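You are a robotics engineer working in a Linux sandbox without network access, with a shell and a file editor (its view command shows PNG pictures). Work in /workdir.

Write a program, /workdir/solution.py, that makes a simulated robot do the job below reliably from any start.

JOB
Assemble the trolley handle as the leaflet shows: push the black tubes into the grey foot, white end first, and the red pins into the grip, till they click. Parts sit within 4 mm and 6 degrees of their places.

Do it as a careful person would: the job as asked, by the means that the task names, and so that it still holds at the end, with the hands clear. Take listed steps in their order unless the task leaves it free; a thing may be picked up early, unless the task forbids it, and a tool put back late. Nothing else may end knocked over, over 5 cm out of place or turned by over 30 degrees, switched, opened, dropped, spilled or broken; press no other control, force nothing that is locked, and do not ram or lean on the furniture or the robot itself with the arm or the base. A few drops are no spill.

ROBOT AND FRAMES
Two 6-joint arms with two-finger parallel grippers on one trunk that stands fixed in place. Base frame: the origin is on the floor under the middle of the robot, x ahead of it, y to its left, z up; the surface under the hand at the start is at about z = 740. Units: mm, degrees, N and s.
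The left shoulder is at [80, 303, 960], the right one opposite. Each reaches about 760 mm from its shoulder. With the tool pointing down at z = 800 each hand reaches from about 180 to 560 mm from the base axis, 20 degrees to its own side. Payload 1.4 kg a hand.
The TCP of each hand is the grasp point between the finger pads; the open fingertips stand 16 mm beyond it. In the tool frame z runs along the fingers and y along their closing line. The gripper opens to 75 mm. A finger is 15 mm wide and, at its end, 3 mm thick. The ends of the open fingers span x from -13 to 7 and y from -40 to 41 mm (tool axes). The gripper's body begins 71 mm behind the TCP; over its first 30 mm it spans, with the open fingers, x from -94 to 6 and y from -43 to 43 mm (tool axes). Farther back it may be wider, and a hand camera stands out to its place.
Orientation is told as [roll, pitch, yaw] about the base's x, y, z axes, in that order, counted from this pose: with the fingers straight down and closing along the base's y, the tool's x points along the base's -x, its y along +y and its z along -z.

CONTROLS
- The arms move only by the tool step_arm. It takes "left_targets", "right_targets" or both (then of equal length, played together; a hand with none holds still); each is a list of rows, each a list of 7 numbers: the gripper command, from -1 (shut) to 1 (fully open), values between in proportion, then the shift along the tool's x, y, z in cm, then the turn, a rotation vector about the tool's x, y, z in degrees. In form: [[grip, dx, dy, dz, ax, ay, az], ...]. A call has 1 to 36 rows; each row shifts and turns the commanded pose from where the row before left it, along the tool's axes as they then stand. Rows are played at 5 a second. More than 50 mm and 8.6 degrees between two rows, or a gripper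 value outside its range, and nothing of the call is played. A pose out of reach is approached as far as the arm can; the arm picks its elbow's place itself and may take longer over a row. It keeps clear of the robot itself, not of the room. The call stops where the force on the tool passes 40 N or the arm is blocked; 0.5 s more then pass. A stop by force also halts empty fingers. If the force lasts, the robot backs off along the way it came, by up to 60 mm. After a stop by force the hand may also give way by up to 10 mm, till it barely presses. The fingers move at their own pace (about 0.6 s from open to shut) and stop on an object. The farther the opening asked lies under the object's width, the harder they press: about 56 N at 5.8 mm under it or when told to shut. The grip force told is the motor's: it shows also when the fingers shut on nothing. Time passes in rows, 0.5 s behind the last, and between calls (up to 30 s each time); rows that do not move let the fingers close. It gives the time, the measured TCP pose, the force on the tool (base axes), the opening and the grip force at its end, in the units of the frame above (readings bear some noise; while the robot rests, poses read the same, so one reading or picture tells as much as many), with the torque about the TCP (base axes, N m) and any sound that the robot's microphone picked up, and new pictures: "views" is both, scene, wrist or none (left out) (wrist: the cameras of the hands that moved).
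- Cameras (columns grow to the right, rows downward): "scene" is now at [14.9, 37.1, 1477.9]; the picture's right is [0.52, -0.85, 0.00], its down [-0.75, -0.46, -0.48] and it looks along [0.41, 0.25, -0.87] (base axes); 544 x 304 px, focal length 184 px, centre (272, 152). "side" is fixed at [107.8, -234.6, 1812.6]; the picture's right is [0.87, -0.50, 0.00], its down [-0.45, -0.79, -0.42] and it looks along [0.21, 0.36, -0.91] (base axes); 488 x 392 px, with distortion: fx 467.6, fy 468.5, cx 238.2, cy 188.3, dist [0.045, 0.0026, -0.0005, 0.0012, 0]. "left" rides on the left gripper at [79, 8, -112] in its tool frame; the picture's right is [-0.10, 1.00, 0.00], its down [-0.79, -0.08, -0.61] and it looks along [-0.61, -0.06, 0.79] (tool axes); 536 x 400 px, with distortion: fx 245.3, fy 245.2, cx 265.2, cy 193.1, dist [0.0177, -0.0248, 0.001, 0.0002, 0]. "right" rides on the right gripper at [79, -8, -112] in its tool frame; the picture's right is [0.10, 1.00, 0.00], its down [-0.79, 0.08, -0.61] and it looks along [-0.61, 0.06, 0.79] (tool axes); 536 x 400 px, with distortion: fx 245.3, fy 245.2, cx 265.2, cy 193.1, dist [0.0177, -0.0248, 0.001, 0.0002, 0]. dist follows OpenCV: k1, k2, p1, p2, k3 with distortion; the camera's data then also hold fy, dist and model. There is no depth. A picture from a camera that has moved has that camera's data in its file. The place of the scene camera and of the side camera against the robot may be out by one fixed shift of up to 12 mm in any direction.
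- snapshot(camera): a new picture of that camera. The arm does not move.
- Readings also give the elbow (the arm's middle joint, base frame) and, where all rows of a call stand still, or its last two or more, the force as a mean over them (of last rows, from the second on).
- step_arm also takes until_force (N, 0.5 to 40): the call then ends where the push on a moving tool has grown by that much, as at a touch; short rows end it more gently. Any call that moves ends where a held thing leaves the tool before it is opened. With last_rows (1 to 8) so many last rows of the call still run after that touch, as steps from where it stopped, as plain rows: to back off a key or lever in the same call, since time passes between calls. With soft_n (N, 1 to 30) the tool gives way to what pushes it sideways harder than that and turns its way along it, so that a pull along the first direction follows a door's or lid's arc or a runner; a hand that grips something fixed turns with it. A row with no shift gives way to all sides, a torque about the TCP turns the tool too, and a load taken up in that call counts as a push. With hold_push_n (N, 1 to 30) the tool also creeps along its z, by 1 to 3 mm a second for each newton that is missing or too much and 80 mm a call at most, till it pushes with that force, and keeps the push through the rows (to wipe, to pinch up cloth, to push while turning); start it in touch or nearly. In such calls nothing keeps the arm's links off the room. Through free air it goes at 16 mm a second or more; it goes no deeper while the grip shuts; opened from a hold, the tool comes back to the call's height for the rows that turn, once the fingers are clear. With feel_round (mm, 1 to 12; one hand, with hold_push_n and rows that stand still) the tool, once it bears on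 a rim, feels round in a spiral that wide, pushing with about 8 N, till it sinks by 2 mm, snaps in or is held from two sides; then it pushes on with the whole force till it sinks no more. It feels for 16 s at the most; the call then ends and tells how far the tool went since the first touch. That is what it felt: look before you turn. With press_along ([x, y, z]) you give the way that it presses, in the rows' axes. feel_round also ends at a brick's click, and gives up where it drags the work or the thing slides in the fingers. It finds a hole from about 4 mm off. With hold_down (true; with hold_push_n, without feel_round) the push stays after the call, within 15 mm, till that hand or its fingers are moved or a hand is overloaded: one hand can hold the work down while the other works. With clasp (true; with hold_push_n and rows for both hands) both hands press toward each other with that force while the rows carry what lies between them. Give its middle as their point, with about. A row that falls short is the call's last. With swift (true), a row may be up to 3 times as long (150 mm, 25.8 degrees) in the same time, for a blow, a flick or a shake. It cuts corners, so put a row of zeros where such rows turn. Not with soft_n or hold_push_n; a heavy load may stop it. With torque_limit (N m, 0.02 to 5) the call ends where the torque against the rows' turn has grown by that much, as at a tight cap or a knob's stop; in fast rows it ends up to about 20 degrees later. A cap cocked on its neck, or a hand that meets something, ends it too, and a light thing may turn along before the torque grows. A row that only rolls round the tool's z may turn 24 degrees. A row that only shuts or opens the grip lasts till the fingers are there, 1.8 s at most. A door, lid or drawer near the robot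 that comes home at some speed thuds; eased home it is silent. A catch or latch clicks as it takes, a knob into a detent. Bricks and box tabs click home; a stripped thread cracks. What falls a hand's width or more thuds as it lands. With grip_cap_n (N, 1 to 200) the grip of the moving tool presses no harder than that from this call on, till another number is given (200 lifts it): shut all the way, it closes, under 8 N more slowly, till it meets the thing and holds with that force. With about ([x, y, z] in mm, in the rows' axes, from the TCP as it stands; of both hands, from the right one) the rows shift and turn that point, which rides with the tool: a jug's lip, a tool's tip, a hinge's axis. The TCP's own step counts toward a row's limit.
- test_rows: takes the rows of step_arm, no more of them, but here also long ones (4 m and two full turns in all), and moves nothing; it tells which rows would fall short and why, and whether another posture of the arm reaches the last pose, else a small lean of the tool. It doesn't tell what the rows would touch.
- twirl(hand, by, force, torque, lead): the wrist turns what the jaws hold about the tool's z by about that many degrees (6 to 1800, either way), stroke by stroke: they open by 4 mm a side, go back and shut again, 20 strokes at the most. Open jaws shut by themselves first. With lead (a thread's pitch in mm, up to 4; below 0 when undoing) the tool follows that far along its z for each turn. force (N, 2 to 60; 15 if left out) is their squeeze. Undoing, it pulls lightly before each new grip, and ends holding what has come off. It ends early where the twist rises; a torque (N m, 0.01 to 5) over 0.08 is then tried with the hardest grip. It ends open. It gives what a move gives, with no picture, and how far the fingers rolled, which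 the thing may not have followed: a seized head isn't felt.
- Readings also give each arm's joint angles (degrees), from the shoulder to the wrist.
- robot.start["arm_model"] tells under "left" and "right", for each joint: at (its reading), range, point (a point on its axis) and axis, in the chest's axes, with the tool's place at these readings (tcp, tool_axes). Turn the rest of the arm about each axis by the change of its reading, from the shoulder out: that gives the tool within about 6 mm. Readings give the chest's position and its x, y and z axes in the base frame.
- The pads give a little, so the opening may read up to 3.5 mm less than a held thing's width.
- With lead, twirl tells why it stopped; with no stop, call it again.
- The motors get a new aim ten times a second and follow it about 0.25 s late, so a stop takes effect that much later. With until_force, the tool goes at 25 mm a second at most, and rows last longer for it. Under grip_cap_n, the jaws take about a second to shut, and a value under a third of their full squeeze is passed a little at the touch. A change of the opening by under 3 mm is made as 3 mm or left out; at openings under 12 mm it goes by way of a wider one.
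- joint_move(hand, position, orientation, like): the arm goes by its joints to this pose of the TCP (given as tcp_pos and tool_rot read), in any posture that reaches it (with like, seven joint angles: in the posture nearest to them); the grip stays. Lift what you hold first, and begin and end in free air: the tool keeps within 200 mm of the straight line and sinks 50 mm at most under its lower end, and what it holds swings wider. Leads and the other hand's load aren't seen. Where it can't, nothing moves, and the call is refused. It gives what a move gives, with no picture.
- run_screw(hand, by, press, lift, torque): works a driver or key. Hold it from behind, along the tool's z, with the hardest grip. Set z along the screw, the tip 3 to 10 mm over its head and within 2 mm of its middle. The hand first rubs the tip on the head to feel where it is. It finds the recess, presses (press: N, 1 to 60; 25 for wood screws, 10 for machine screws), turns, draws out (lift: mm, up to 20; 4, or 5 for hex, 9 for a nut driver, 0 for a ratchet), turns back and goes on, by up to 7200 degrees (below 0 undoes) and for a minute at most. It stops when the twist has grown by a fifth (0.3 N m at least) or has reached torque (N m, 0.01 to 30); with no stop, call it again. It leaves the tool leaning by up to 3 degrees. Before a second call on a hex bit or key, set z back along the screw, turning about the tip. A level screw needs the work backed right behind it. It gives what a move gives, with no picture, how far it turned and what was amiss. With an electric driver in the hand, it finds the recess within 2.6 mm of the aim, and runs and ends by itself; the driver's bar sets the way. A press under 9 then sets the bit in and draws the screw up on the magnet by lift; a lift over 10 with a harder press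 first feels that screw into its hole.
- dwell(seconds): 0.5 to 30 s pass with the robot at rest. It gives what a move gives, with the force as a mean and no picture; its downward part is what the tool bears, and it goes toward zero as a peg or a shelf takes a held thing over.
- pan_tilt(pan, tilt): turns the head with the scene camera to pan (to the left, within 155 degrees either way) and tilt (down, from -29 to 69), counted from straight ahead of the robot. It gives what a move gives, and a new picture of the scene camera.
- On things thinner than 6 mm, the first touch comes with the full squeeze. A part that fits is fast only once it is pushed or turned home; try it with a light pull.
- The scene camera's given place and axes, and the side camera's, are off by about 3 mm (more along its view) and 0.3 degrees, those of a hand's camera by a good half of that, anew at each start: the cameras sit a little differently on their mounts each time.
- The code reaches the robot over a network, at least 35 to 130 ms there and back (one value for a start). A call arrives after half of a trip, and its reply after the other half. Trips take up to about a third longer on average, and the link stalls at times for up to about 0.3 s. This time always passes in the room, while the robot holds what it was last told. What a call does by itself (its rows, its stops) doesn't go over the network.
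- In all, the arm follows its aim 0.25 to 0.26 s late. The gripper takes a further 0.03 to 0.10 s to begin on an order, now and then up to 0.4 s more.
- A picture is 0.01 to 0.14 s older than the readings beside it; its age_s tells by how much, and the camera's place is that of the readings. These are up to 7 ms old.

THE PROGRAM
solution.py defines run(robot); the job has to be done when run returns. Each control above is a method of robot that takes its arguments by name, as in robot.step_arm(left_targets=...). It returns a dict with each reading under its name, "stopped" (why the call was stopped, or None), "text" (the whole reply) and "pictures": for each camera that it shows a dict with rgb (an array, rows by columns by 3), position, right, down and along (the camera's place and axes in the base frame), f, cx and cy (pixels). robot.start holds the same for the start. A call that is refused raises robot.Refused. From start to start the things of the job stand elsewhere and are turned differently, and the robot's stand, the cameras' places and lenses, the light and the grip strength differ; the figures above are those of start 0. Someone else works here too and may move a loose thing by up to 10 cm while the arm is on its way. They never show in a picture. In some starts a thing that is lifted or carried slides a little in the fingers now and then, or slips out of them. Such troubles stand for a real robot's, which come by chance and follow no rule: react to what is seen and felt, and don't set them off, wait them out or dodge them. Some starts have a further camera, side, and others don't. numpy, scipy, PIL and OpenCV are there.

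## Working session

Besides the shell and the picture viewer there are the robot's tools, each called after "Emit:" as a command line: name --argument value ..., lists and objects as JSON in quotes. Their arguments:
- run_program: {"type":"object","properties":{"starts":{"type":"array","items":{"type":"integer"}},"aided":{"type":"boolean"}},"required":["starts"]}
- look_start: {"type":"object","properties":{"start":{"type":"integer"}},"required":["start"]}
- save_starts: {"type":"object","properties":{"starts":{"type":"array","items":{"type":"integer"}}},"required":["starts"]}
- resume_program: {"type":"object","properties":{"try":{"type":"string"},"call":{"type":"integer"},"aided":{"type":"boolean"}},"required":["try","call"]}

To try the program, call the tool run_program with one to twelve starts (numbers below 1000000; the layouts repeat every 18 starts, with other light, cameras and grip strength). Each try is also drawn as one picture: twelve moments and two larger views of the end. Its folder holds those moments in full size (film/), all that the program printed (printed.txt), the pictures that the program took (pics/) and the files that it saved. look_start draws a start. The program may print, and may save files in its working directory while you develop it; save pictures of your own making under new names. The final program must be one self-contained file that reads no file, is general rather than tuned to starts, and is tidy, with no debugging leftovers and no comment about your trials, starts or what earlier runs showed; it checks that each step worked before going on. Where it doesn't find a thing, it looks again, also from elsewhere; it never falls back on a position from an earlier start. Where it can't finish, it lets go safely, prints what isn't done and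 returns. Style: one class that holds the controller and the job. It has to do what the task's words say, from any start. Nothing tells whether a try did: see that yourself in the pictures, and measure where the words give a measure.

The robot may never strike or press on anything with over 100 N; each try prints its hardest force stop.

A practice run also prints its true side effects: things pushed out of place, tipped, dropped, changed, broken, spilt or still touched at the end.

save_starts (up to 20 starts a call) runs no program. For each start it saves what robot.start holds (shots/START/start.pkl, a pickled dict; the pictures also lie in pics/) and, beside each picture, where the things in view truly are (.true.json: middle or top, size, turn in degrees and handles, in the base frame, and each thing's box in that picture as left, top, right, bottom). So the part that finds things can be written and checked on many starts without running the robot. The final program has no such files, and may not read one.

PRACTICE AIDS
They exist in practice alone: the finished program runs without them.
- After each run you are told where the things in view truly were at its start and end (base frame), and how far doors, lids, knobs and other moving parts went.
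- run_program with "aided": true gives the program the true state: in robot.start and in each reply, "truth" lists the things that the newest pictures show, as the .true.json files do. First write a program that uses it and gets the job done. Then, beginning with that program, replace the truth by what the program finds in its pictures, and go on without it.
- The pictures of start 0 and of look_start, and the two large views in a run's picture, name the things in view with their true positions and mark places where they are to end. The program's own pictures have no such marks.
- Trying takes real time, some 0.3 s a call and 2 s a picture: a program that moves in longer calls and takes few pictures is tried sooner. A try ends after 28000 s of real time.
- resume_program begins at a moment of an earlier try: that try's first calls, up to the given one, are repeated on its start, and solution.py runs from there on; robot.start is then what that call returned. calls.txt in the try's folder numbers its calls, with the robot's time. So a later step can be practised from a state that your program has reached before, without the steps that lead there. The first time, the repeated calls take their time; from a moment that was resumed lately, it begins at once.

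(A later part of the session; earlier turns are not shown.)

```bash
cd /workdir && cat src/e_see.py src/f_move.py
```

```text
    # ---- seeing

    def robot_solids(self, own=None):
        """The robot and tall fixtures as (solids, pose, margin); the arm that carries the camera is not in its view."""
        solids = [(faces_of([BASE_PLATE] + [solid for solid in self.fixtures or [] if own and np.ptp(solid[:, 2]) > 200]), np.eye(4), 10.0)]
        for hand in HANDS:
            arm = self.frames[hand]
            solids.append((faces_of(finger_solids(arm.width) + PALM), self.pose(hand), 1.5 if hand == own else 3.0))
            if hand != own:
                solids.append((faces_of(arm_solids(hand, arm.true_q)), self.pose(hand + ' base') @ inv(arm_base(hand)), 5.0))
        return solids

    def prepare(self, camera_name):
        view = make_view(self.reply['pictures'][camera_name])
        view.hand = camera_name if camera_name in HANDS else None
        view.robot, view.clock = self.robot_solids(view.hand), self.reply['clock']
        back = inv(self.camera(view))
        view.covered = np.zeros(view.rgb.shape[:2], np.uint8)
        for body, T, _ in view.robot:
            paint(view, body.solids, back @ T, view.covered)
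        patch = prism(outline_of(cv2.findNonZero(self.table)), 0) if self.table.any() else block((280, 560), (-300, 200), [TABLE])
        read_colours(view, (paint(view, [patch], back) > 0) & (view.covered == 0))
        self.views[camera_name] = view
        return view

    def camera(self, view):
        return self.pose(view.hand + ' eye') if view.hand else view.pose

    def painted(self, view, names):
        canvas, back = view.covered.copy(), inv(self.camera(view))
        for name in names:
            paint(view, self.frames[name].shape.bulk.solids, back @ self.pose(name), canvas)
        return canvas

    def in_the_way(self, view, but=()):
        back = inv(self.camera(view))
        things = [(self.frames[name].shape.bulk, self.pose(name), 0.7) for name in self.known() if name not in but]
        return [(body, back @ T, margin) for body, T, margin in view.robot + things]

    def align_camera(self, view, names):
        """Lay several things on the picture as one, where each alone could be taken for its neighbour."""
        eye, clouds = view.hand + ' eye', []
        anchor = min(names, key=lambda name: np.linalg.norm(self.pose(name, eye)[:3, 3]))
        T = self.pose(anchor, eye)
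        for name in names:
            edges = visible_edges(view, self.frames[name].shape, self.pose(name, eye), self.in_the_way(view, [name]))
            if edges is not None:
                clouds.append((apply(self.pose(name, anchor), edges.point), edges.normal, edges.border, edges.length))
        if not clouds:
            return
        edges = NS(**dict(zip(('point', 'normal', 'border', 'length'), map(np.concatenate, zip(*clouds)))))
        across = np.einsum('nk,nkj->nj', edges.normal, pixel_rates(view, T, edges.point))
        spread = self.spread(anchor, eye) + 0.01 * np.eye(6)
        if edges.length.sum() > 150 and np.einsum('ni,ij,nj->n', across, spread, across).mean() > 9:
            twist = search_pose(view, self.shapes['foot'], T, edges, 1.5 * spread)
            information = across.T @ (across * edges.length[:, None]) / edges.length.sum() / 3
            self.fuse(self.rates(anchor, eye), information, information @ twist)

    def fit(self, view, name, T=None, doubt=np.zeros(6)):
        eye = view.hand + ' eye'
        spread = 2 * self.spread(name, eye) + np.diag(np.square([0.1, 0.1, 0.1, 0.03, 0.03, 0.03]) + np.square(doubt))
        clutter = grown(self.painted(view, [other for other in self.known() if other != name]), 2)
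        return fit_pose(view, self.frames[name].shape, self.pose(name, eye) if T is None else T, spread, self.in_the_way(view, [name]), clutter)

    def measure(self, view, name):
        """Fit one thing to a hand's picture and take the result in. Tells whether it agreed, or None where too little shows."""
        thing, fit = self.frames[name], self.fit(view, name)
        if fit is None or fit.seen < (25 if thing.shape.colour == 'red' else 70):
            return None
        if fit.agreement < (0.8 if self.loose(name) else 0.6):
            thing.missed = view.clock
            return False
        floor = np.diag(np.square([0.2, 0.2, 0.2, 0.1, 0.2, 0.1]))
        soften = np.linalg.inv(4 * np.eye(6) + fit.information @ floor)
        self.fuse(self.rates(name, view.hand + ' eye'), soften @ fit.information, soften @ fit.pull)
        thing.seen = view.clock
        if thing.parent is None:
            self.check_facing(view, name, fit)
        return True

    def check_facing(self, view, name, fit):
        """Weigh whether a nearly symmetric part lies as thought or turned end for end."""
        thing = self.frames[name]
        T = self.pose(name, view.hand + ' eye') if view.hand else inv(view.pose) @ self.pose(name)
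        if kind_of(name) == 'outer':
            for end in (1, -1):
                pixels = project(view, apply(T, block([0], end * np.arange(96, 128.0), [8.5])))
                shown = lookup((view.covered == 0).astype(np.float32), pixels) > 0.9
                white = (shown & (lookup(view.light, pixels) > 0.12) & (lookup(view.warmth, pixels) > 0.5)).any()
                thing.facing += end * (1.5 if white else -0.8 * shown.all()) * (2 if view.hand else 1)
        elif not self.loose(name):
            thing.facing = 2 * self.pose(name)[:3, 1] @ self.site[:3, 1]
        elif kind_of(name) in ('foot', 'bezel') and fit and fit.length > 350 and thing.facing < 6:
            rival = self.fit(view, name, T @ turn('z', 180), [1, 2, 0, 0, 0, 0.5])
            thing.facing += (fit.support - rival.support) * fit.length / 30 if rival else 0
        if thing.facing < -1:
            self.lay(name, self.pose(name) @ turn('z', 180), 6, 2)
            thing.facing = -thing.facing
        thing.facing = min(thing.facing, 6)

    def study(self, hand, first=()):
        """Take in all that the newest picture of a hand shows."""
        view = self.prepare(hand)
        eye = hand + ' eye'
        near = sorted((np.linalg.norm(self.pose(name, eye)[:3, 3]), name) for name in self.known())
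        near = [name for distance, name in near if distance < 520 and name not in first]
        groups = {}
        for name in list(first) + near:
            if kind_of(name) != 'pin':
                groups.setdefault(None if self.loose(name) else self.root(name), []).append(name)
        for names in groups.values():
            if len(names) > 1:
                self.align_camera(view, names)
        for name in sorted(list(first) + near, key=lambda name: kind_of(name) == 'pin'):
            if self.measure(view, name) is False and self.frames[name].parent is None:
                self.refind(view, name)
        return view

    def usable(self, view, names):
        """The pixels in which the named things are to be sought: on the table, and not explained by anything else."""
        back = inv(self.camera(view))
        off_table = paint(view, [prism(outline_of(cv2.findNonZero(self.table)), 0)], back) == 0
        others = [name for name in self.known() if self.root(name) not in names and self.frames[name].seen >= self.frames[name].missed]
        return grown(off_table | self.painted(view, others), 4 if view.hand else 1) == 0

    def refind(self, view, name):
        """Seek a thing anywhere in a hand's picture; keep its old pose unless the new one is borne out."""
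        thing = self.frames[name]
        before = thing.T, self.P.copy(), thing.facing
        for score, T in find_shape(view, self.camera(view), thing.shape, self.usable(view, [name]))[:2]:
            if score < 0.5:
                break
            if thing.T is not None and len(thing.shape.boxes) == 1 and T[:3, 1] @ thing.T[:3, 1] < 0:
                T = T @ turn('z', 180)
            self.lay(name, T, 4, 10 if thing.shape.colour == 'red' else 2)
            thing.facing = 0.0
            if self.measure(view, name):
                return True
            thing.T, self.P, thing.facing = before[0], before[1].copy(), before[2]
        return False

    def note_mat(self, view):
        """Add what a picture shows of the mat to the known extent of the table."""
        bare = (view.mat > 0.8) & (np.abs(view.warmth) < 0.3) & (view.covered == 0)
        bare = top_view(view, self.camera(view), cv2.erode(bare.astype(np.uint8), np.ones((3, 3))), 0) > 0.9
        if view.hand:
            bare &= np.linalg.norm(GRID - self.camera(view)[:2, 3], axis=2) < 350
        bare = cv2.morphologyEx(bare.astype(np.uint8), cv2.MORPH_OPEN, np.ones((7, 7)))
        _, labels, stats, _ = cv2.connectedComponentsWithStats(grown(self.mat | bare, 10))
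        self.mat = (self.mat | bare) & (labels == 1 + stats[1:, cv2.CC_STAT_AREA].argmax())
        self.table = cv2.fillConvexPoly(np.zeros_like(self.mat), cv2.convexHull(cv2.findNonZero(self.mat)), 1)

    def read_scene(self, names):
        """Set the named things where the head's picture shows them."""
        view = self.prepare('scene')
        self.note_mat(view)
        usable, found = self.usable(view, names), []
        for kind in {kind_of(name) for name in names}:
            least = 0.2 if kind == 'pin' else 0.52
            found += [(score, kind, T) for score, T in find_shape(view, view.pose, self.shapes[kind], usable) if score > least]
        taken, names = np.zeros_like(self.table), list(names)
        for _, kind, T in sorted(found, key=lambda item: -item[0]):
            area = footprint(self.shapes[kind], T, np.zeros_like(taken))
            name = next((name for name in names if kind_of(name) == kind), None)
            if name and (area & taken).sum() < 0.2 * area.sum():
                names.remove(name)
                taken |= area
                self.lay(name, T, 6, 12 if kind == 'pin' else 2)
                self.frames[name].facing, self.frames[name].seen, self.frames[name].missed = 0.0, -1.0, -1.0
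                self.check_facing(view, name, None)
        if self.fixtures is None:
            self.note_fixtures(view)
            self.note_walls()

    def note_fixtures(self, view):
        """Whatever else stands on the table, as upright prisms round what it hides of the mat."""
        strange = top_view(view, view.pose, (view.mat < 0.3) & (grown(self.painted(view, self.known()), 3) == 0), 0) > 0.9
        strange = cv2.morphologyEx(strange & cv2.erode(self.table, np.ones((5, 5))), cv2.MORPH_OPEN, np.ones((13, 13)))
        self.fixtures = [prism(outline_of(blob), 270 if cv2.contourArea(blob) * CELL ** 2 > 25000 else 70)
                         for blob in cv2.findContours(strange, cv2.RETR_EXTERNAL, cv2.CHAIN_APPROX_SIMPLE)[0]]

    def note_walls(self):
        """The bench stands in a corner: walls rise behind its far and left edges, and furniture adjoins its right one."""
        middle, size, yaw = cv2.minAreaRect(outline_of(cv2.findNonZero(self.table)).astype(np.float32))
        yaw += 90 * (size[0] > size[1])
        bench = flat(*middle, TABLE, yaw + 180 * (turn('z', yaw)[:2, 0] @ middle < 0))
        depth, width = min(size) / 2, max(size) / 2
        self.walls = [apply(bench, block(*box)) for box in (((depth, depth + 200), (-1500, 1500), (0, 800)),
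                                                            ((-1500, 1500), (width, width + 200), (0, 800)),
                                                            ((-depth, depth), (-width - 200, -width), (0, 100)))]

    # ---- moving

    def true_joints(self, hand, T):
        return inverse(hand, arm_base(hand) @ inv(self.pose(hand + ' base')) @ T)

    def joints_for(self, hand, T, push):
        """The joint readings that put a hand truly at T, how far beyond them the soft joints must be told to go for a push, and their friction."""
        arm, q = self.frames[hand], self.true_joints(hand, T)
        frames = joint_frames(hand, q)
        offset, give, play = arm.errors.reshape(3, 6)
        if arm.burden is not None:
            push = push + wrench(T, apply(T, arm.burden), (0, 0, WEIGHT))
        torque = push @ jacobian(hand, frames) / 1000
        load = own_weight(hand, frames) - torque
        error = offset + give * load + play * np.exp(-np.linalg.norm(q - arm.true_q) / 20)
        return q - error, torque / JOINT_SPRING - DROOP_BY_LOAD * load, friction(load)

    def row(self, hand, A, B):
        return [self.grip[hand], *np.round(to_twist(inv(A) @ B) / ROW_UNITS, 2).tolist()]

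    def send(self, paths):
        """Play paths of commanded joint angles, one for each hand that moves."""
        rows, last = {hand: [] for hand in paths}, dict(self.command)
        for i in range(max(map(len, paths.values()))):
            ends = {hand: (inverse(hand, last[hand]), path[min(i, len(path) - 1)]) for hand, path in paths.items()}
            steps = np.array([to_twist(inv(last[hand]) @ forward(hand, goal)) for hand, (_, goal) in ends.items()])
            count = int((np.linalg.norm(steps.reshape(-1, 2, 3), axis=2) / (46, 8)).max()) + 1
            for hand, (start, goal) in ends.items():
                for share in np.arange(1, count + 1) / count:
                    rows[hand].append(self.row(hand, last[hand], forward(hand, start + share * (goal - start))))
                    last[hand] = last[hand] @ from_twist(rows[hand][-1][1:] * ROW_UNITS)
        total = len(next(iter(rows.values())))
        for batch in np.array_split(np.arange(total), (total + 35) // 36):
            self.step({hand: [rows[hand][i] for i in batch] for hand in paths})

    def call(self, control, **arguments):
        try:
            return getattr(self.robot, control)(**arguments)
        except self.robot.Refused as why:
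            raise Trouble(why) from None

    def step(self, rows, views='none'):
        reply = self.call('step_arm', **{hand + '_targets': rows[hand] for hand in rows}, views=views)
        self.snapped |= 'snap' in reply['text']
        why = reply['stopped'] or ('out of reach' in reply['text'] and 'out of reach')
        for hand in rows:
            for row in rows[hand]:
                self.command[hand] = self.command[hand] @ from_twist(row[1:] * ROW_UNITS)
            if why:
                arm, self.command[hand] = self.frames[hand], read_pose(reply, hand)
                arm.aim, arm.heading, arm.bias, arm.adrift = inverse(hand, self.command[hand]), np.zeros(6), np.zeros(6), True
        self.take(reply)
        if why:
            raise Trouble(why)

    def set_command(self, hand):
        """After a stop the commanded pose is known only roughly; a joint move on the spot sets it anew."""
        here = self.reply
        self.frames[hand].adrift = False
        reply = self.call('joint_move', hand=hand, position=here[hand + '_tcp_pos'], orientation=here[hand + '_tool_rot'], like=here[hand + '_joint angles'])
        self.command[hand] = read_pose(here, hand)
        self.take(reply)

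    def follow(self, ways, pushes=None):
        """Lead hands through true poses, ahead of the joints' friction; pushes lists the wrench to exert at each pose."""
        paths = {}
        for hand, poses in ways.items():
            arm, paths[hand] = self.frames[hand], []
            before = arm.q
            for T, push in zip(poses, (pushes or {}).get(hand, np.zeros((len(poses), 6)))):
                goal, lead, drag = self.joints_for(hand, T, push)
                arm.heading = np.clip(arm.heading + (goal - before) / 0.15, -1, 1)
                arm.bias = arm.bias * np.exp(-np.linalg.norm(goal - before) / 80)
                arm.aim = before = goal
                paths[hand].append(np.clip(goal + lead + arm.bias + arm.heading * drag, JOINT_LOW - (3, 3, 0, 3, 3, 3), JOINT_HIGH + 3))
        self.send(paths)

    def settle(self, hand, T, point=(0, 0, 10), tolerance=1.3):
        """Correct in free air till a point that rides with the tool is where it would be with the tool at T."""
        arm = self.frames[hand]
        for _ in range(4):
            if np.linalg.norm(apply(self.pose(hand), point) - apply(T, point)) < tolerance:
                break
            short = arm.aim - arm.q
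            arm.bias = np.clip(arm.bias + short * np.where(short * arm.heading > 0, 0.7, 0.3), -MOST_BIAS, MOST_BIAS)
            self.follow({hand: [T, T]})

    def move(self, hand, T, pace=10.0):
        self.follow({hand: glide(hand, self.pose(hand), T, pace) + [T]})

    def set_jaws(self, hand, width):
        self.grip[hand] = float(np.clip(width / 37.5 - 1, -1, 1))
        self.step({hand: [[self.grip[hand]] + [0.0] * 6] * 2})

    def look(self, hand, first=()):
        self.step({hand: [[self.grip[hand]] + [0.0] * 6]}, views='wrist')
        return self.study(hand, first)

    # ---- keeping clear

    def load_of(self, hand):
        return [name for name in self.known() if self.holder(name) == hand]

    def surroundings(self, hand=None, but=()):
        """All that an arm has to keep clear of; without a hand, the other arm is taken to be out of the way."""
        things = [apply(self.pose(name), solid) for name in self.known() if name not in but for solid in self.frames[name].shape.bulk.solids]
        rest = [BASE_PLATE] + self.walls + (self.fixtures or [])
        if hand:
            other = self.frames[OTHER[hand]]
            rest += [apply(self.pose(OTHER[hand]), solid) for solid in finger_solids(other.width) + PALM]
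            rest += [apply(self.pose(OTHER[hand] + ' base') @ inv(arm_base(OTHER[hand])), solid) for solid in arm_solids(OTHER[hand], other.true_q)]
        return faces_of(things + rest, [0] * len(things) + [6] * len(rest))

    def spare(self, hand, T):
        q = self.true_joints(hand, T)
        return np.minimum(spare_of(q - self.frames[hand].errors[:6] - JOINT_GIVE * (0, 8, 5, 0, 0, 0)), q[..., 2] - JOINT_LOW[2])

    def fingers(self, T, width):
        return apply(T, self.finger_skin + np.sign(self.finger_skin) * (0, width / 2, 0))

    def room(self, hand, T, width, world, cargo=np.zeros((0, 3))):
        """The least clearance of a hand at T and of the points that it carries; negative where it would touch."""
        frames = joint_frames(hand, self.true_joints(hand, T))
        base = T @ inv(frames[-1])
        body = np.vstack([apply(base @ frames[k], points) for k, points in self.arm_skin])
        near = np.vstack([self.fingers(T, width), apply(T, cargo)])
        return min(distance_to(world, near).min(), distance_to(world, body).min() - 3, body[:, 2].min() - TABLE - 4)

    def allowed(self, hand, poses):
        """Whether the robot would lead a hand through these poses without stopping short of its own body."""
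        poses = poses[::-(len(poses) // 30 + 1)][::-1]
        way = [self.command[hand]] + [forward(hand, self.joints_for(hand, T, np.zeros(6))[0]) for T in poses]
        return 'short' not in self.call('test_rows', **{hand + '_targets': [self.row(hand, A, B) for A, B in zip(way, way[1:])]})['text']

    def way_to(self, hand, T):
        """Legs of tool poses that lead to T over whatever lies between, or none."""
        load, start = self.load_of(hand), self.pose(hand)
        cargo = np.vstack([np.zeros((0, 3))] + [apply(self.pose(name, hand), self.frames[name].shape.skin) for name in load])
        world, width = self.surroundings(hand, load), self.frames[hand].width
        room = min(12, *(self.room(hand, end, width, world, cargo) for end in (start, T))) - 1
        spare = min(0, *(self.spare(hand, end) for end in (start, T))) - 1
        ends = [shift(max(330 - P[0, 3], 0)) @ drawn_in(hand, P) for P in (start, T)]
        for lift in (0, 30, 70, 140, 220):
            for via in ([start, T], ends, [start, *ends, T], [start, ends[0], ready_pose(hand, 0), ends[1], T], [ends[0], ready_pose(hand, 0), ends[1]]):
                top = min(start[2, 3], T[2, 3]) + lift
                stops = [start] + [shift(0, 0, max(top - P[2, 3], 0)) @ P for P in via] + [T]
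                legs = [glide(hand, A, B) for A, B in zip(stops, stops[1:]) if np.abs(A - B).max() > 1e-3] or [[T]]
                poses = sum(legs, [])
                if (self.spare(hand, np.array(poses)).min() > spare and all(self.room(hand, P, width, world, cargo) > room for P in poses)
                        and self.allowed(hand, poses)):
                    return [poses] if len(poses) < 34 else legs
        return []

    def travel(self, hand, T, way=None):
        way = way or self.way_to(hand, T)
        if not way:
            raise Trouble('no free way for the %s hand' % hand)
        for leg in way:
            self.follow({hand: leg + [leg[-1]]})

    def park(self, hand):
        rest = pointing(260, 470 * SIDE[hand], 950, 25 * SIDE[hand], 10)
        if np.linalg.norm(self.pose(hand)[:3, 3] - rest[:3, 3]) > 50:
            self.travel(hand, rest)

    def make_way(self, hand):
        if not self.load_of(OTHER[hand]):
            self.park(OTHER[hand])
```

```bash
cd /workdir && cat src/g_plan.py
```

```text
    # ---- finding things

    def overview(self, names):
        """Look over the whole table with the head, the free hands out of the way."""
        for hand in HANDS:
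            if not self.load_of(hand):
                self.park(hand)
        self.take(self.call('pan_tilt', pan=0, tilt=58))
        self.read_scene(names)

    def peek(self, hand, point, yaw=0.0, distance=230.0, first=(), lean=0.0, margin=20.0):
        """Bring a hand's camera over a point and study the picture."""
        world, sight = self.surroundings(hand), self.pose(hand + ' eye', hand)[:3, 3] + distance * np.array([-0.36, 0, 0.93])
        angles = sorted(product(range(-135, 136, 15), (0, -20, 20, 40, 55)), key=lambda v: abs(v[0] - yaw) + 2 * abs(v[1] - lean))
        poses = (pointing(*point, swing, tilt) @ shift(*-sight) for swing, tilt in angles)
        free = (T for T in poses if T[2, 3] > TABLE + 60 and self.spare(hand, T) > 8 and self.room(hand, T, self.frames[hand].width, world) > margin)
        for T in islice(free, 4):
            way = self.way_to(hand, T)
            if way:
                self.travel(hand, T, way)
                view = self.look(hand, first)
                if any(self.frames[name].seen == view.clock for name in self.known()):
                    self.note_mat(view)
                return view
        return None

    def nearer_hand(self, point):
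        free = [hand for hand in HANDS if not self.load_of(hand)]
        hand = max(free, key=lambda hand: SIDE[hand] * (point[1] - 100))
        self.make_way(hand)
        if self.frames[hand].width > 5:
            self.set_jaws(hand, 0)
        return hand

    def doubtful(self, names=THINGS):
        return [name for name in names if self.frames[name].seen <= self.frames[name].missed and self.frames[name].parent is None]

    def survey(self):
        """Find all things, and learn both arms' errors from several views of them."""
        self.overview(THINGS)
        for number, name in enumerate(sorted(self.known(), key=lambda name: (self.pose(name)[1, 3] < 100, THINGS.index(name)))):
            point = self.pose(name)[:3, 3]
            hand = self.nearer_hand(point)
            self.peek(hand, point, (0, 50, -50, -85)[number % 4] * SIDE[hand], 300 if kind_of(name) != 'pin' and number % 4 == 0 else 230)
        self.search(self.doubtful())

    def search(self, names):
        """Seek lost things: where they were, from the head, and then all over the table."""
        spots = [self.pose(name)[:3, 3] for name in names if self.frames[name].T is not None]
        spots += [None] + [np.array([x, y, TABLE]) for x in (230, 410, 590) for y in (450, 270, 90, -90, -270, -450)]
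        while spots and self.doubtful(names):
            spot = spots.pop(0)
            if spot is None:
                lost = self.doubtful(names)
                for name in lost:
                    self.put(name, None, None, np.zeros(6))
                self.overview(lost)
                spots = [self.pose(name)[:3, 3] for name in lost if self.frames[name].T is not None] + spots
                continue
            view = self.peek(self.nearer_hand(spot), spot, distance=280)
            for name in self.doubtful(names) if view else []:
                if self.refind(view, name):
                    body = self.frames[name].shape.bulk
                    self.fixtures = [solid for solid in self.fixtures if distance_to(body, apply(inv(self.pose(name)), [solid.mean(0)]))[0] > 35]
        lost = [name for name in self.doubtful(names) if name in PARTS]
        if lost:
            raise Trouble('cannot find ' + ', '.join(lost))

    # ---- taking and laying down

    def holds(self, name, places=None, tilts=(0, 15, -15, 30, -30, 40), sides=(0, 180), leans=(0,)):
        """Ways to hold a part. G is the TCP in its frame once gripped; a leaning hand comes to `at` from `over`."""
        shape, found = self.frames[name].shape, []
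        for (x, y, yaw, width), tilt, side in product(places or PLACES[kind_of(name)], tilts, sides):
            reach = shape.rest * (0.93 if shape.colour == 'red' else 2 / 3) - 5.5 * abs(np.sin(np.radians(tilt)))
            G = pointing(x, y, 0, yaw + side, tilt) @ shift(0, 0, reach / np.cos(np.radians(tilt)) - 15.5)
            if min(distance_to(shape.bulk, self.fingers(G @ shift(error), width + 2)).min() for error in (-4, 4)) > 0:
                for lean in leans:
                    askew = shift(0, 0, abs(lean) / 6) @ turn('y', lean)
                    found.append(NS(G=G, at=askew @ G, over=askew @ shift(0, 0, HOVER) @ G, width=width, across=int(yaw == 0),
                                    cost=np.hypot(x, y) / 25 + abs(tilt) / 10 + (tilt < 0) + abs(lean) + 6 * (shape.colour == 'red' and yaw == 0)))
        return found

    def rate(self, hand, hold, T, world):
        """What speaks against holding a part that lies at T in this way, and how far the jaws may open there."""
        poses = T @ np.array([hold.at, (hold.at + hold.over) / 2, hold.over])
        spare = self.spare(hand, poses).min()
        mishaps = sum(np.abs(to_twist(inv(P) @ poses[0])).max() < 12 for P in self.failed_grasps)
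        for gap in (11, 7, 4) if spare > 2 and mishaps < 2 else ():
            room = min(self.room(hand, P, hold.width + 2 * gap, world) for P in poses)
            if room > (6 if gap > 4 else 1.5):
                return (11 - gap) + max(8 - room, 0) + max(15 - spare, 0) / 2 + 7 * mishaps, hold.width + 2 * gap
        return np.inf, 0

    def clear_of_body(self, hand, hold, T):
        """Whether the robot lets a hand come down to a hold near its own trunk, with something to spare."""
        over, ready = T @ hold.over, ready_pose(hand, TABLE + 120)
        outside = shift(max(330 - over[0, 3], 0)) @ over
        down = [shift(-6) @ T @ (hold.over + share * (hold.at - hold.over)) for share in (0, 0.25, 0.5, 0.75, 1)]
        return over[0, 3] > 340 or self.allowed(hand, glide(hand, self.pose(hand), ready, 90) + glide(hand, ready, outside, 90) + down)

    def ranked(self, hand, holds, T, world):
        """The holds that will do for a part at T, the best first."""
        queue, holds = [], sorted(holds, key=lambda hold: -hold.cost)
        while queue or holds:
            if holds and (not queue or holds[-1].cost < queue[0].total):
                hold = holds.pop()
                cost, opening = self.rate(hand, hold, T, world)
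                if opening:
                    insort(queue, NS(**{**vars(hold), 'total': hold.cost + cost, 'opening': opening}), key=lambda hold: hold.total)
            else:
                yield queue.pop(0)

    def best_hold(self, hand, holds, T, world):
        return next((hold for hold in islice(self.ranked(hand, holds, T, world), 12) if self.clear_of_body(hand, hold, T)), None)

    def change(self, name, before):
        """The farthest that any point of a thing has gone since it was thought to be at a pose."""
        points = self.frames[name].shape.skin
        return np.linalg.norm(apply(self.pose(name), points) - apply(before, points), axis=1).max()

    def grasp(self, hand, name, holds):
        """Close a hand on a part in the best of some ways, looking before each step. A way that fails is shunned."""
        for _ in range(4):
            before = self.pose(name)
            hold = self.best_hold(hand, holds, before, self.surroundings(hand, [name]))
            if hold is None:
                break
            try:
                if self.come_over(hand, name, hold):
                    return self.close_on(hand, name, hold)
            except Trouble:
                self.failed_grasps.append(before @ hold.at)
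                raise
        raise Trouble('no way to take the %s' % name)

    def come_over(self, hand, name, hold):
        """Open a hand over a part, and tell whether the hold still suits it as it is seen from there."""
        before, self.grip[hand] = self.pose(name), 1.0
        self.travel(hand, before @ hold.over)
        if self.look(hand, self.members(name)).clock > self.frames[name].seen:
            raise Trouble('the %s is not where it was' % name)
        return self.change(name, before) < 10 and self.rate(hand, hold, self.pose(name), self.surroundings(hand, [name]))[1] > 0

    def close_on(self, hand, name, hold):
        thing = self.frames[name]
        self.grip[hand] = hold.opening / 37.5 - 1
        T = self.pose(name) @ (hold.at + (hold.over - hold.at) * (2 * thing.shape.rest + 4) / HOVER)
        self.move(hand, T)
        self.settle(hand, T, tolerance=2)
        before = self.pose(name)
        if self.look(hand, self.members(name)).clock > thing.seen or self.change(name, before) > 8:
            raise Trouble('the %s has moved' % name)
        T = self.pose(name) @ hold.at
        self.move(hand, T, 6)
        self.settle(hand, T, tolerance=1.6)
        self.frames[hand].hold = hold
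        self.set_jaws(hand, 0)
        if not -4.5 < self.frames[hand].width - hold.width < 4:
            thing.missed = self.reply['clock']
            raise Trouble('the jaws did not close on the %s' % name)
        thing.T = thing.T @ hold.at @ inv(hold.G)
        self.attach(name, hand)
        sigma = np.full(6, FREE)
        sigma[[hold.across, 4 - hold.across, 5]] = 0.3, 0.5, 0.3
        self.loosen(name, np.where(sigma < FREE, [2, 2, 0, 1, 1, 1.5], [0.5, 0.5, 0.5, 0.3, 0.3, 0.3]))
        self.constrain(name, hand, inv(hold.G), sigma)

    def lift(self, hand, name):
        arm = self.frames[hand]
        arm.burden = self.pose(name, hand)[:3, 3]
        self.move(hand, self.pose(hand) @ inv(arm.hold.at) @ (0.15 * arm.hold.at + 0.85 * arm.hold.over), 12)
        self.check_hold(hand, name)

    def check_hold(self, hand, name, insist=True):
        """See that a carried part is still between the fingers, and where."""
        for slack in (2.5, 7):
            if not self.gripped(hand):
                raise Trouble('the %s slipped out' % name)
            self.slacken(name, slack, slack)
            if self.look(hand, [name]).clock == self.frames[name].seen:
                return
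        if insist:
            raise Trouble('the %s has shifted in the fingers' % name)

    def gripped(self, hand):
        return self.frames[hand].width > self.frames[hand].hold.width - 4.5

    def tool_for(self, hand, name, T):
        """Where the tool has to be for the part that it holds to be at T."""
        return T @ inv(self.pose(name, hand))

    def release(self, hand):
        """Open a hand a little, leave what it held to the table, and go up."""
        arm = self.frames[hand]
        arm.burden = None
        self.follow({hand: [self.pose(hand)] * 3})
        if self.grip[hand] == -1 and arm.width > 3:
            self.set_jaws(hand, max(arm.width + 8, min(arm.hold.opening, arm.hold.width + 14)))
        for name in self.load_of(hand):
            if self.root(name) == name and self.frames[name].line is not None:
                self.leave_in_line(name)
            elif self.root(name) == name:
                self.attach(name, None)
                self.loosen(name, [1, 1, 3, 1.5, 1.5, 0.6])
                self.rest_on_table(name)
                if kind_of(name) == 'pin':
                    self.lay(name, self.pose(name), 4, 20)
        self.move(hand, shift(0, 0, HOVER) @ self.pose(hand))

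    def leave_in_line(self, name):
        """An entered part rides with the foot, and only its depth is open."""
        x = self.frames[name].line
        gap = max(self.offset(name, x)[1], 0)
        T, play = inv(self.pose('foot')) @ self.seat(name, x, gap), dict(outer=0.8, inner=gap / 300).get(kind_of(name), 0)
        sigma = [0.3 + play, 4 if kind_of(name) in ('inner', 'pin') else 1.5, 0.3 + play, 0.15 + play / 2, 0.3, 0.15 + play / 2]
        self.put(name, 'foot', T @ shift(0, 0, -2 * play) @ turn('x', play), sigma)

    def rest_on_table(self, name):
        """A thing lies flat; the foot tips forward onto its tubes' ends while neither a hand nor the bezel holds them up."""
        T, kinds = self.pose(name), [kind_of(member) for member in self.members(name)]
        sag = 1.15 * (kinds[-1] == 'outer' and name == 'foot' and not self.holder(name))
        T = flat(T[0, 3], T[1, 3], TABLE + self.frames[name].shape.rest + sag / 3, yaw_of(T)) @ turn('x', sag)
        self.constrain(name, None, T, [FREE, FREE, 0.15, 0.15, 0.2, FREE])

    def shift_part(self, hand, name, hold, T):
        """Carry a part to a place on the table."""
        self.make_way(hand)
        self.grasp(hand, name, [hold])
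        self.lift(hand, name)
        self.lay_down(hand, name, T)

    def lay_down(self, hand, name, T):
        self.travel(hand, self.tool_for(hand, name, shift(0, 0, HOVER - 10) @ T))
        self.check_hold(hand, name, insist=False)
        self.move(hand, self.tool_for(hand, name, shift(0, 0, 6) @ T))
        self.settle(hand, self.tool_for(hand, name, shift(0, 0, 6) @ T), tolerance=2)
        self.move(hand, self.tool_for(hand, name, shift(0, 0, -2) @ T), 3)
        self.release(hand)
        self.look(hand, [name])

    def let_go(self, hand):
        """Empty a hand without harm, whatever it was doing, and raise it."""
        arm = self.frames[hand]
        name = next((self.root(name) for name in self.load_of(hand)), None)
        if name and not self.gripped(hand) and self.frames[name].line is None:
            T = self.pose(name)
            self.attach(name, None)
            self.lay(name, T, 8, 6)
            self.frames[name].missed, arm.burden = self.reply['clock'], None
        elif name and arm.burden is not None:
            self.make_way(hand)
            T, world = self.pose(name), self.surroundings(hand, [name])
            spots = self.spots(name, flat(T[0, 3], T[1, 3], 0, yaw_of(T)), ())
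            for spot in spots[self.spare(hand, spots @ arm.hold.G) > 5][:200]:
                if self.room(hand, spot @ arm.hold.G, arm.width + 14, world) > 4:
                    return self.lay_down(hand, name, spot)
        if self.pose(hand)[2, 3] < TABLE + 70:
            self.release(hand)

    # ---- making room

    def open_ground(self, but, keep_out=()):
        """For each cell of the table, how far it is from the table's edge and from anything on it."""
        free = self.table.copy()
        for solid in [*self.fixtures, *keep_out]:
            cv2.fillConvexPoly(free, cv2.convexHull(np.stack(cell_of(solid)[::-1], -1).astype(np.int32)), 0)
        for name in self.known():
            if name not in but:
                footprint(self.frames[name].shape, self.pose(name), free, value=0)
        return cv2.distanceTransform(free, cv2.DIST_L2, 5) * CELL

    def spots(self, name, near, keep_out):
        """Free places for a part on the table, by how little they differ from a wanted pose."""
        shape, ground = self.frames[name].shape, self.open_ground([name], keep_out)
        steps = np.array([(x, y) for x in range(-450, 451, 25) for y in range(-750, 751, 25)])
        middles, poses, costs = apply(near, np.c_[steps, np.zeros(len(steps))])[:, :2], [], []
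        far = np.min([np.linalg.norm(middles - arm_base(hand)[:2, 3], axis=1) for hand in HANDS], 0)
        for swing in (0, 15, -15, 30, -30, 50, -50, 70, -70, 90, -90, 120, -120, 150, -150, 180):
            T = flat(0, 0, TABLE + shape.rest, yaw_of(near) + swing)
            room = ground[cell_of(middles[:, None] + apply(T, shape.skin[shape.skin[:, 2] > 0])[:, :2])].min(1)
            for k in np.flatnonzero((room > 16) & (middles[:, 0] > 235)):
                poses.append(shift(*middles[k]) @ T)
                costs.append(np.hypot(*steps[k]) / 50 + abs(swing) / 12 + max(36 - room[k], 0) / 4 + max(far[k] - 470, 0) / 10)
        return np.array(poses).reshape(-1, 4, 4)[np.argsort(costs)]

    def relocate(self, name, spots, next_holds=()):
        """Move a part to the first of some spots that a free hand can serve and, if asked, the right hand can take it from."""
        world, now = self.surroundings(None, [name]), self.pose(name)
        holds = self.holds(name, leans=(0, 8, -8, 16, -16, 22, -22) if kind_of(name) in ('outer', 'inner') and now[0, 3] < 270 else (0,))
        if next_holds and len(spots):
            spots = spots[self.spare('right', spots[:, None] @ np.array([hold.over for hold in next_holds])).max(1) > 8]
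        picks = []
        for hand in HANDS if len(spots) else ():
            within = [hold for hold in holds if not self.load_of(hand) and self.spare(hand, spots[::len(spots) // 1500 + 1] @ hold.G).max() > 5]
            tried = (hold for hold in islice(self.ranked(hand, within, now, world), 150) if self.clear_of_body(hand, hold, now))
            picks += [(hold.total, hand, hold, self.spare(hand, spots @ hold.G) > 5) for hold in islice(tried, 24)]
        picks.sort(key=lambda pick: pick[0])
        options = sorted((total + 2 * np.log(1 + k), k, i) for i, (total, _, _, reached) in enumerate(picks) for k in np.flatnonzero(reached)[:60])
        for _, k, i in options[:400]:
            hand, hold = picks[i][1:3]
            upright = NS(**{**vars(hold), 'at': hold.G, 'over': shift(0, 0, HOVER) @ hold.G})
            if self.rate(hand, upright, spots[k], world)[0] < 8 and self.clear_of_body(hand, upright, spots[k]):
                if not next_holds or self.best_hold('right', next_holds, spots[k], world):
                    self.shift_part(hand, name, hold, spots[k])
                    return True
        return False
```

```bash
cd /workdir && cat src/h_job.py src/i_run.py
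```

```text
    # ---- where to build

    def lane(self, kind, x, site):
        """The ground that a part covers on its way to its seat, with room for the fingers."""
        (y, depth), (_, half, back, front) = SEATS[kind], np.abs(np.array(self.shapes[kind].boxes)).max(0)
        return apply(site, block((x - half - 22, x + half + 22), (y - depth - back - 45, y + front), (-13, 13)))

    def zone(self, site):
        return [apply(site, block((-110, 110), (-530, 60), (-13, 13)))]

    def joining_holds(self, name, deep=False):
        """How the right hand holds a part to put it on: tubes from behind, with the camera looking along them."""
        kind = kind_of(name)
        if kind in ('bezel', 'grip'):
            return self.holds(name, [place for place in PLACES[kind] if abs(place[0]) < 20], (0, 15, -15), (0,))
        if kind == 'pin':
            return self.holds(name, PLACES[kind][:1], (48,), (0,)) + self.holds(name, PLACES[kind][:1], (-35,), (180,))
        ys = (-90, -70, -45) if kind == 'outer' else (-118,) if deep else (15, -15, 45, -45)
        holds = self.holds(name, [(0, y, 90, PLACES[kind][0][3]) for y in ys], (20, 30, 10, 38) if deep and kind == 'inner' else (38, 30, 20, 10), (0,))
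        for number, hold in enumerate(holds):
            hold.cost = 2 * (number // 4) + number % 4
        return holds

    def choose_site(self):
        """The place for the foot from which both hands reach all that is to come, with little to clear away."""
        sites = np.array([flat(x, y, TABLE + 13, yaw) for x in range(300, 561, 15) for y in range(150, 391, 15) for yaw in range(-45, 46, 5)])
        spare = np.min([self.spare('left', sites @ pointing(x, 3, 7)) for x in (-30, 30)], 0)
        for name, xs in (('outer 1', (-SOCKET, SOCKET)), ('inner 1', (-SOCKET, SOCKET)), ('bezel', (0,)), ('grip', (0,))):
            y, depth = SEATS[kind_of(name)]
            for x, (gap, deep) in product(xs, ((0, True), (depth + 25, False))):
                G = shift(x, y - gap, 30) @ np.array([hold.G for hold in self.joining_holds(name, deep)[:3]])
                spare = np.minimum(spare, self.spare('right', sites[:, None] @ G).max(1))
        for x, hold in product((-SOCKET, SOCKET), self.joining_holds('pin 1')[-1:]):
            G = shift(0, SEATS['grip'][0], 0) @ np.array([pin_seat(x, 35, spin) for spin in range(0, 360, 15)]) @ hold.G
            spare = np.minimum(spare, self.spare('right', sites[:, None] @ G).max(1))
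        points = np.array([(x, y, 0, 1) for x in range(-95, 96, 19) for y in range(-515, 46, 14)]).T
        cells = cell_of(np.swapaxes(sites @ points, 1, 2))
        room = self.open_ground(PARTS)[cells].min(1)
        cost = np.maximum(25 - spare, 0) / 4 + np.maximum(35 - room, 0) / 8 + np.maximum(370 - sites[:, 0, 3], 0) / 25 + 100 * ((spare < 5) | (room < 10))
        for name in PARTS[1:]:
            cost += grown(footprint(self.frames[name].shape, self.pose(name), np.zeros_like(self.table)), 6)[cells].max(1)
        if cost.min() >= 100:
            raise Trouble('no room to build the handle')
        self.site = sites[cost.argmin()]

    def make_room(self, area, but):
        """Move the loose parts that lie in an area out of the whole working zone."""
        body = faces_of([area])
        for name in PARTS[1:]:
            if self.loose(name) and name not in but and distance_to(body, apply(self.pose(name), self.frames[name].shape.skin)).min() < 0:
                T = self.pose(name)
                near = flat(T[0, 3], T[1, 3], 0, yaw_of(self.site) if kind_of(name) != 'pin' else -45)
                spots = self.spots(name, near, self.zone(self.site))
                soon = self.joining_holds(name) if kind_of(name) in ('inner', 'grip', 'pin') else ()
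                if not (soon and self.relocate(name, spots, soon) or self.relocate(name, spots)):
                    raise Trouble('cannot move the %s out of the way' % name)

    def place_foot(self):
        self.choose_site()
        self.make_room(apply(self.site, block((-110, 110), (-45, 60), (-13, 13))), [])
        if not self.relocate('foot', self.site[None]):
            raise Trouble('cannot bring the foot to its place')

    def fetch(self, name, holds, staging):
        """Get a part into the right hand, by way of a place on the table where it cannot be taken as it lies."""
        for _ in range(3):
            if self.best_hold('right', holds, self.pose(name), self.surroundings(None, [name])):
                self.park('left')
                self.grasp('right', name, holds)
                self.lift('right', name)
                return
            spots = self.spots(name, staging, ())
            if not (self.relocate(name, spots, holds) or self.relocate(name, spots)):
                break
        raise Trouble('cannot get the %s into the right hand' % name)

    # ---- pushing parts together

    def seat(self, name, x, gap=0.0):
        """Where a part is to end on the line at x, or a gap short of that."""
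        if kind_of(name) == 'pin':
            return self.pose('grip') @ pin_seat(x, gap, self.frames[name].spin)
        return self.pose('foot') @ shift(x, SEATS[kind_of(name)][0] - gap, 0)

    def nose(self, name):
        """The point, in a part's frame, that enters first."""
        return np.array([0, np.array(self.frames[name].shape.boxes)[:, 3].max(), 0])

    def offset(self, name, x):
        """Where a part's nose is against its seat: across, how far it has still to go, and up."""
        return (apply(inv(self.seat(name, x)) @ self.pose(name), self.nose(name)) - self.nose(name)) * (1, -1, 1)

    def brace(self, force):
        """The wrench with which the left hand holds the foot down."""
        anchor = self.frames['left'].anchor
        return wrench(anchor, anchor[:3, 3] + 3 * self.pose('foot')[:3, 1], (0, 0, -force))

    def steady(self, x):
        """Take hold of the foot with the left hand, near the line of the push, and press it level to the table."""
        if self.holder('foot') != 'left':
            holds = self.holds('foot', [(x * share, 2.85, 0, 34.3) for share in (0.46, 0.3, 0)], (0, 12, -12), (0,))
            self.grasp('left', 'foot', [NS(**{**vars(hold), 'cost': abs(hold.G[0, 3] - x) / 5 + hold.cost}) for hold in holds])
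            T = self.pose('foot')
            anchor = self.frames['left'].anchor = self.tool_for('left', 'foot', flat(T[0, 3], T[1, 3], TABLE + 13, yaw_of(T)))
            self.follow({'left': [anchor] * 7}, {'left': np.outer([0.2, 0.4, 0.6, 0.8, 1, 1, 1], self.brace(HOLD_DOWN))})
            self.loosen('foot', [0.3, 0.3, 1, 0.6, 0.6, 0.2])
            self.rest_on_table('foot')

    def watch(self, name):
        """Look at the work with the cameras of the hands that are on it."""
        if not self.gripped('right'):
            raise Trouble('the %s slipped out' % name)
        hands = HANDS[::-1]
        self.step({hand: [[self.grip[hand]] + [0.0] * 6] for hand in hands}, views='wrist')
        self.loosen('foot', [0.2, 0.2, 0.2, 0.1, 0.1, 0.1])
        self.rest_on_table('foot')
        for slack in (0.1 if kind_of(name) == 'pin' else 0.4, 3, 7):
            self.slacken(name, slack, slack)
            for hand in hands:
                self.study(hand, self.members('foot') + [name])
            if self.frames[name].missed < self.reply['clock'] or self.frames[name].seen == self.reply['clock']:
                break

    def aim(self, name, x, gap, aside):
        """Bring the part in the right hand in line with its seat, but for a small offset across and up."""
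        for _ in range(4):
            self.watch(name)
            goal = self.seat(name, x, gap) @ shift(aside[0], 0, aside[1])
            corners = self.nose(name) + block((-SOCKET, SOCKET) if x == 0 else [0], [0], [0])
            if np.linalg.norm((apply(inv(goal) @ self.pose(name), corners) - corners) * (1, 0.3, 1), axis=1).max() < 0.9:
                break
            T = self.tool_for('right', name, goal)
            self.move('right', T, 4)
            self.settle('right', T, apply(self.pose(name, 'right'), self.nose(name)), 0.8)

    def press(self, T, line, stroke, force, skew=(0, 0)):
        """Lead the right hand on from T along the y of a line, while its push rises and eases off again and the left hand bears against it."""
        point, way, push = line[:3, 3], line[:3, 1], line[:3, :3] @ (skew[0], 1, skew[1])
        rise = np.linspace(0, 1, int(np.clip(max(abs(stroke), force) / 3, 4, 22)) + 1)[1:]
        forces = force * np.r_[rise, 1, 1, 1, np.linspace(1, 0, 2 + int(force / 4))[1:]]
        ways = {'right': [shift(*way * stroke * min((k + 1) / len(rise), 1)) @ T for k in range(len(forces))]}
        pushes = {'right': [wrench(T, point, force * push) for T, force in zip(ways['right'], forces)]}
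        if self.holder('foot') == 'left':
            anchor = self.frames['left'].anchor
            ways['left'] = [anchor] * len(forces)
            pushes['left'] = [wrench(anchor, point, -0.6 * force * way) + self.brace(HOLD_DOWN + 0.4 * force) for force in forces]
        self.follow(ways, pushes)

    def shove(self, name, x, gap, force, aside=(0, 0)):
        """Lead the held part along its line to a gap from its seat. Gives how far it went."""
        start = self.offset(name, x)[1]
        line = self.seat(name, x, start) @ shift(aside[0], 0, aside[1])
        self.press(self.tool_for('right', name, line), line, start - gap, force)
        self.slacken(name, *((0.1, 0.5) if kind_of(name) == 'pin' else (0.3, 1.2)))
        return start - self.offset(name, x)[1]

    def engage(self, name, x):
        """Find the mouth with the part's nose and enter it.

        A tube is aimed high, since the soft wrist dips it at a touch; the bezel and the grip glide in on the table.
        """
        depth, high = SEATS[kind_of(name)][1], dict(outer=1.5, inner=0.8, pin=0).get(kind_of(name), 3)
        firm, least = (4, 5.5) if kind_of(name) == 'pin' else (0.8, 8.5)
        for across, up in ((0, 0), (0, 0), (0, 1.5), (1.5, 0), (-1.5, 0), (0, -1.5), (1.5, 1.5), (-1.5, 1.5), (1.5, -1.5), (-1.5, -1.5)):
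            self.aim(name, x, depth + 4, (across, high + up * (x != 0)))
            for way_in, force in ((3, 0), (8, 0.3), (14, firm)):
                height = up - 2 if x == 0 else (up + high) * (force == 0)
                self.shove(name, x, depth - way_in, force, (across, height))
                if self.offset(name, x)[1] > depth - way_in + 5.5:
                    break
            self.watch(name)
            offset = self.offset(name, x)
            if offset[1] < depth - least and np.abs(offset[::2]).max() < 3:
                self.frames[name].line, self.frames['right'].burden, self.snapped = x, None, False
                return
            self.shove(name, x, depth + 6, 0)
        raise Trouble('the %s does not find its way in' % name)

    def slide(self, name, x, goal):
        """Push an entered part on to about a gap from its seat, no harder than it takes."""
        force = 1.5
        while self.offset(name, x)[1] > goal + 5:
            if force > 17:
                raise Trouble('the %s sticks' % name)
            step = min(self.offset(name, x)[1] - goal, 45)
            if self.shove(name, x, self.offset(name, x)[1] - step, force) < step / 2:
                force += 3
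                self.watch(name)

    def push_home(self, name, x):
        """Press a part that has no latch till it goes no farther."""
        for force in (4, 7, 9, 11):
            if self.shove(name, x, min(self.offset(name, x)[1] - 2, 0), force) < 1 and force > 4:
                break

    def pressing_holds(self, name):
        """Where the shut fingertips go to press: into a black tube's open end, or onto a pin's head."""
        if kind_of(name) == 'pin':
            return [shift(0, -15.5, 0) @ turn('y', spin) @ turn('x', -90) @ turn('y', -tilt) @ shift(-5 * (tilt > 0), 0, -16)
                    for tilt in (0, 12, 22, 32) for spin in range(0, 360, 30)]
        return [pointing(0, -110, 0, 90 + swing, tilt) @ turn('z', roll) @ shift(0, 0, -16)
                for tilt in (55, 50, 45) for swing, roll in ((0, 90), (-12, 85), (-24, 80))]

    def snap_home(self, name, x):
        """Press a black tube or a pin from behind till it snaps in: harder each time, and against any drift of the fingertips."""
        thing, world = self.frames[name], self.surroundings('right', [name])
        ways = [(min(self.spare('right', self.pose(name) @ G), 20) - number / 10, G) for number, G in enumerate(self.pressing_holds(name))
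                if self.room('right', self.seat(name, x) @ G, 0, world) > 4]
        spare, G = max(ways, key=lambda way: way[0], default=(0, None))
        if spare < 2:
            raise Trouble('no way to press the %s' % name)
        self.set_jaws('right', 0)
        self.travel('right', shift(0, 0, 12) @ self.pose(name) @ shift(0, -25, 0) @ G)
        skew = np.array([0, -0.07 * (kind_of(name) == 'outer')])
        for force in (18, 23, 27, 31) if kind_of(name) == 'outer' else (13, 18, 24, 30):
            for gap in (14, 11, 0):
                if self.look('right', self.members(name)).clock == thing.missed:
                    raise Trouble('the %s is not where it was' % name)
                T = self.pose(name) @ shift(0, -gap, 0) @ G
                self.move('right', T, 5)
                if gap:
                    self.settle('right', T, (0, 0, 16))
            line = shift(*apply(T, (0, 0, 16)) - self.seat(name, x)[:3, 3]) @ self.seat(name, x)
            self.press(T, line, max(self.offset(name, x)[1], 2), force, skew)
            skew -= np.clip(apply(inv(line) @ self.pose('right'), (0, 0, 16))[::2] / 80, -0.08, 0.08)
            self.move('right', self.pose(name) @ shift(0, -16, 0) @ G, 5)
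            if self.snapped:
                self.put(name, 'foot', inv(self.pose('foot')) @ self.seat(name, x), [0.2, 0.3, 0.2, 0.1, 0.1, 0.1])
                return self.move('right', shift(0, 0, 30) @ self.pose('right'))
            self.loosen(name, [0, 2, 0, 0, 0, 0])
        raise Trouble('the %s does not snap in' % name)

    def review(self, name):
        """Look from above how far an entered part is from its seat. One that is not on its line counts as loose again."""
        thing = self.frames[name]
        for yaw, doubt in ((45, 3), (0, 8), (80, 15)):
            self.loosen(name, [0, doubt, 0, 0, 0, 0])
            rear = apply(self.pose(name), (0, np.array(thing.shape.boxes)[:, 2].min() + 15, 0))
            view = self.peek('right', rear, yaw, 190, self.members(name))
            if view and thing.seen == view.clock:
                return self.offset(name, thing.line)[1]
        self.attach(name, None)
        thing.line, thing.home, thing.missed = None, False, self.reply['clock']
        raise Trouble('the %s is not on its line' % name)

    def reaching(self, name, x, start, end, deep=False):
        """The holds with which the right hand can lead a part from one gap to another, at a cost where they barely can."""
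        way = np.array([shift(0, 0, up) @ self.seat(name, x, gap) for gap, up in ((start, HOVER * (not deep)), (end, 0), (end, HOVER))])
        holds = self.joining_holds(name, deep)
        for hold in holds:
            hold.spare = self.spare('right', way @ hold.G)
            hold.cost += max(20 - hold.spare.min(), 0) / 2
        return [hold for hold in holds if hold.spare[:2].min() > 3]

    def enter(self, name, x):
        """Bring a tube, the bezel or the grip, and start it on its way."""
        kind, (y, depth) = kind_of(name), SEATS[kind_of(name)]
        self.make_room(self.lane(kind, x, self.pose('foot')), [name])
        self.fetch(name, self.reaching(name, x, depth + 20, depth - 30), self.seat(name, x, depth + 30))
        self.travel('right', self.tool_for('right', name, shift(0, 0, 25) @ self.seat(name, x, depth + (55 if kind == 'outer' else 20))))
        self.check_hold('right', name)
        self.steady(x)
        self.move('right', self.tool_for('right', name, shift(0, 0, 4) @ self.seat(name, x, depth + 15)))
        self.engage(name, x)
        self.slide(name, x, self.frames['right'].hold.G[1, 3] + y - SEATS['bezel'][0] + 60 if kind == 'inner' else 2)

    def best_spin(self, name, x, G):
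        """How a pin held at G is best turned about its axis on its way into a hole: a rating, negative if no turn will do, and the turn."""
        world, ways = self.surroundings(None, [name]), [(-1, 0)]
        for spin in range(0, 360, 10):
            tools = self.pose('grip') @ np.array([pin_seat(x, gap, spin) for gap in (8, 30, 55)]) @ G
            spare = self.spare('right', tools).min()
            if spare > 3:
                room = min(self.room('right', T, 13, world) for T in tools)
                ways.append((min(spare, 30) / 5 + min(room, 8) - 100 * (room < 2), spin))
        return max(ways)

    def enter_pin(self, name, x):
        """Stand a pin in its hole in the grip, deep enough to pass the silver tube's wall. The left camera watches its tip."""
        thing, T, holds = self.frames[name], self.pose(name), self.joining_holds(name)
        for hold in holds:
            hold.cost = 14 - self.best_spin(name, x, hold.G)[0]
        self.fetch(name, [hold for hold in holds if hold.cost < 14], flat(T[0, 3], T[1, 3], 0, -70))
        rating, thing.spin = self.best_spin(name, x, self.pose('right', name))
        if rating < 0:
            raise Trouble('no way to stand the %s in its hole' % name)
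        self.travel('right', self.tool_for('right', name, self.seat(name, x, 55)))
        self.check_hold('right', name)
        self.move('right', self.tool_for('right', name, self.seat(name, x, 32)), 6)
        self.set_jaws('left', 0)
        self.loosen(name, [0.3, 0.3, 0.3, 2, 0, 2], shift(0, -10, 0))
        for distance in (190, 230, 280):
            if self.peek('left', self.seat(name, x, 5)[:3, 3], -40, distance, self.members('foot') + [name], 40, 35):
                break
        self.engage(name, x)
        self.slide(name, x, 6)

    def join(self, name, x):
        """Put a part in its place and see that it is home."""
        thing, kind = self.frames[name], kind_of(name)
        latches, slack = kind in ('outer', 'pin'), 4 if kind == 'inner' else 2.5
        if thing.line is None:
            (self.enter_pin if kind == 'pin' else self.enter)(name, x)
            if x != 0:
                self.release('right')
        elif self.review(name) < slack and (thing.home or not latches):
            return
        if kind == 'pin':
            self.park('left')
            return self.snap_home(name, x)
        self.steady(x)
        if latches:
            self.snap_home(name, x)
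        else:
            if self.holder(name) != 'right':
                self.grasp('right', name, self.reaching(name, x, 0, 0, True))
                self.slide(name, x, 8)
            self.push_home(name, x)
            self.release('right')
        self.release('left')
        if not latches and self.review(name) > slack:
            raise Trouble('the %s is not home' % name)

    # ---- the job

    def attempt(self, step, *args):
        """Do a step; after trouble, free the hands, find what has moved, and try again."""
        self.failed_grasps = []
        for tries_left in range(7, -1, -1):
            try:
                if self.troubled:
                    self.recover()
                return step(*args)
            except Trouble as why:
                print('Trouble: %s' % why)
                self.troubled = True
                if not tries_left:
                    raise

    def recover(self):
        for hand in reversed(HANDS):
            self.let_go(hand)
            if self.frames[hand].adrift:
                self.set_command(hand)
        self.search(self.doubtful(PARTS))
        self.troubled = False

    def fit_next(self, kind, x):
        """Fill a place with the part that is already on its way there, or else with the nearest of its kind."""
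        names = [name for name in PARTS if kind_of(name) == kind and self.frames[name].line in (None, x)]
        name = min(names, key=lambda name: (self.frames[name].line is None, np.linalg.norm((self.pose(name) - self.seat(name, x))[:2, 3])))
        self.join(name, x)
        self.frames[name].home = True

    def inspect(self):
        """See that the parts fitted last have not undone the others."""
        for name in ('bezel', 'grip', 'pin 1', 'pin 2'):
            self.snapped = False
            self.join(name, self.frames[name].line)

    def clear_hands(self):
        for hand in reversed(HANDS):
            self.let_go(hand)
            self.park(hand)

    def assemble(self):
        try:
            self.attempt(self.survey)
            self.attempt(self.place_foot)
            for kind, x in STEPS:
                self.attempt(self.fit_next, kind, x)
            self.attempt(self.inspect)
        except Trouble:
            print('Not done: %s not seen to be home.' % (', '.join(name for name in PARTS[1:] if not self.frames[name].home) or 'all is fitted, but'))
        try:
            self.attempt(self.clear_hands)
        except Trouble:
            print('Not done: the hands could not be parked.')
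```

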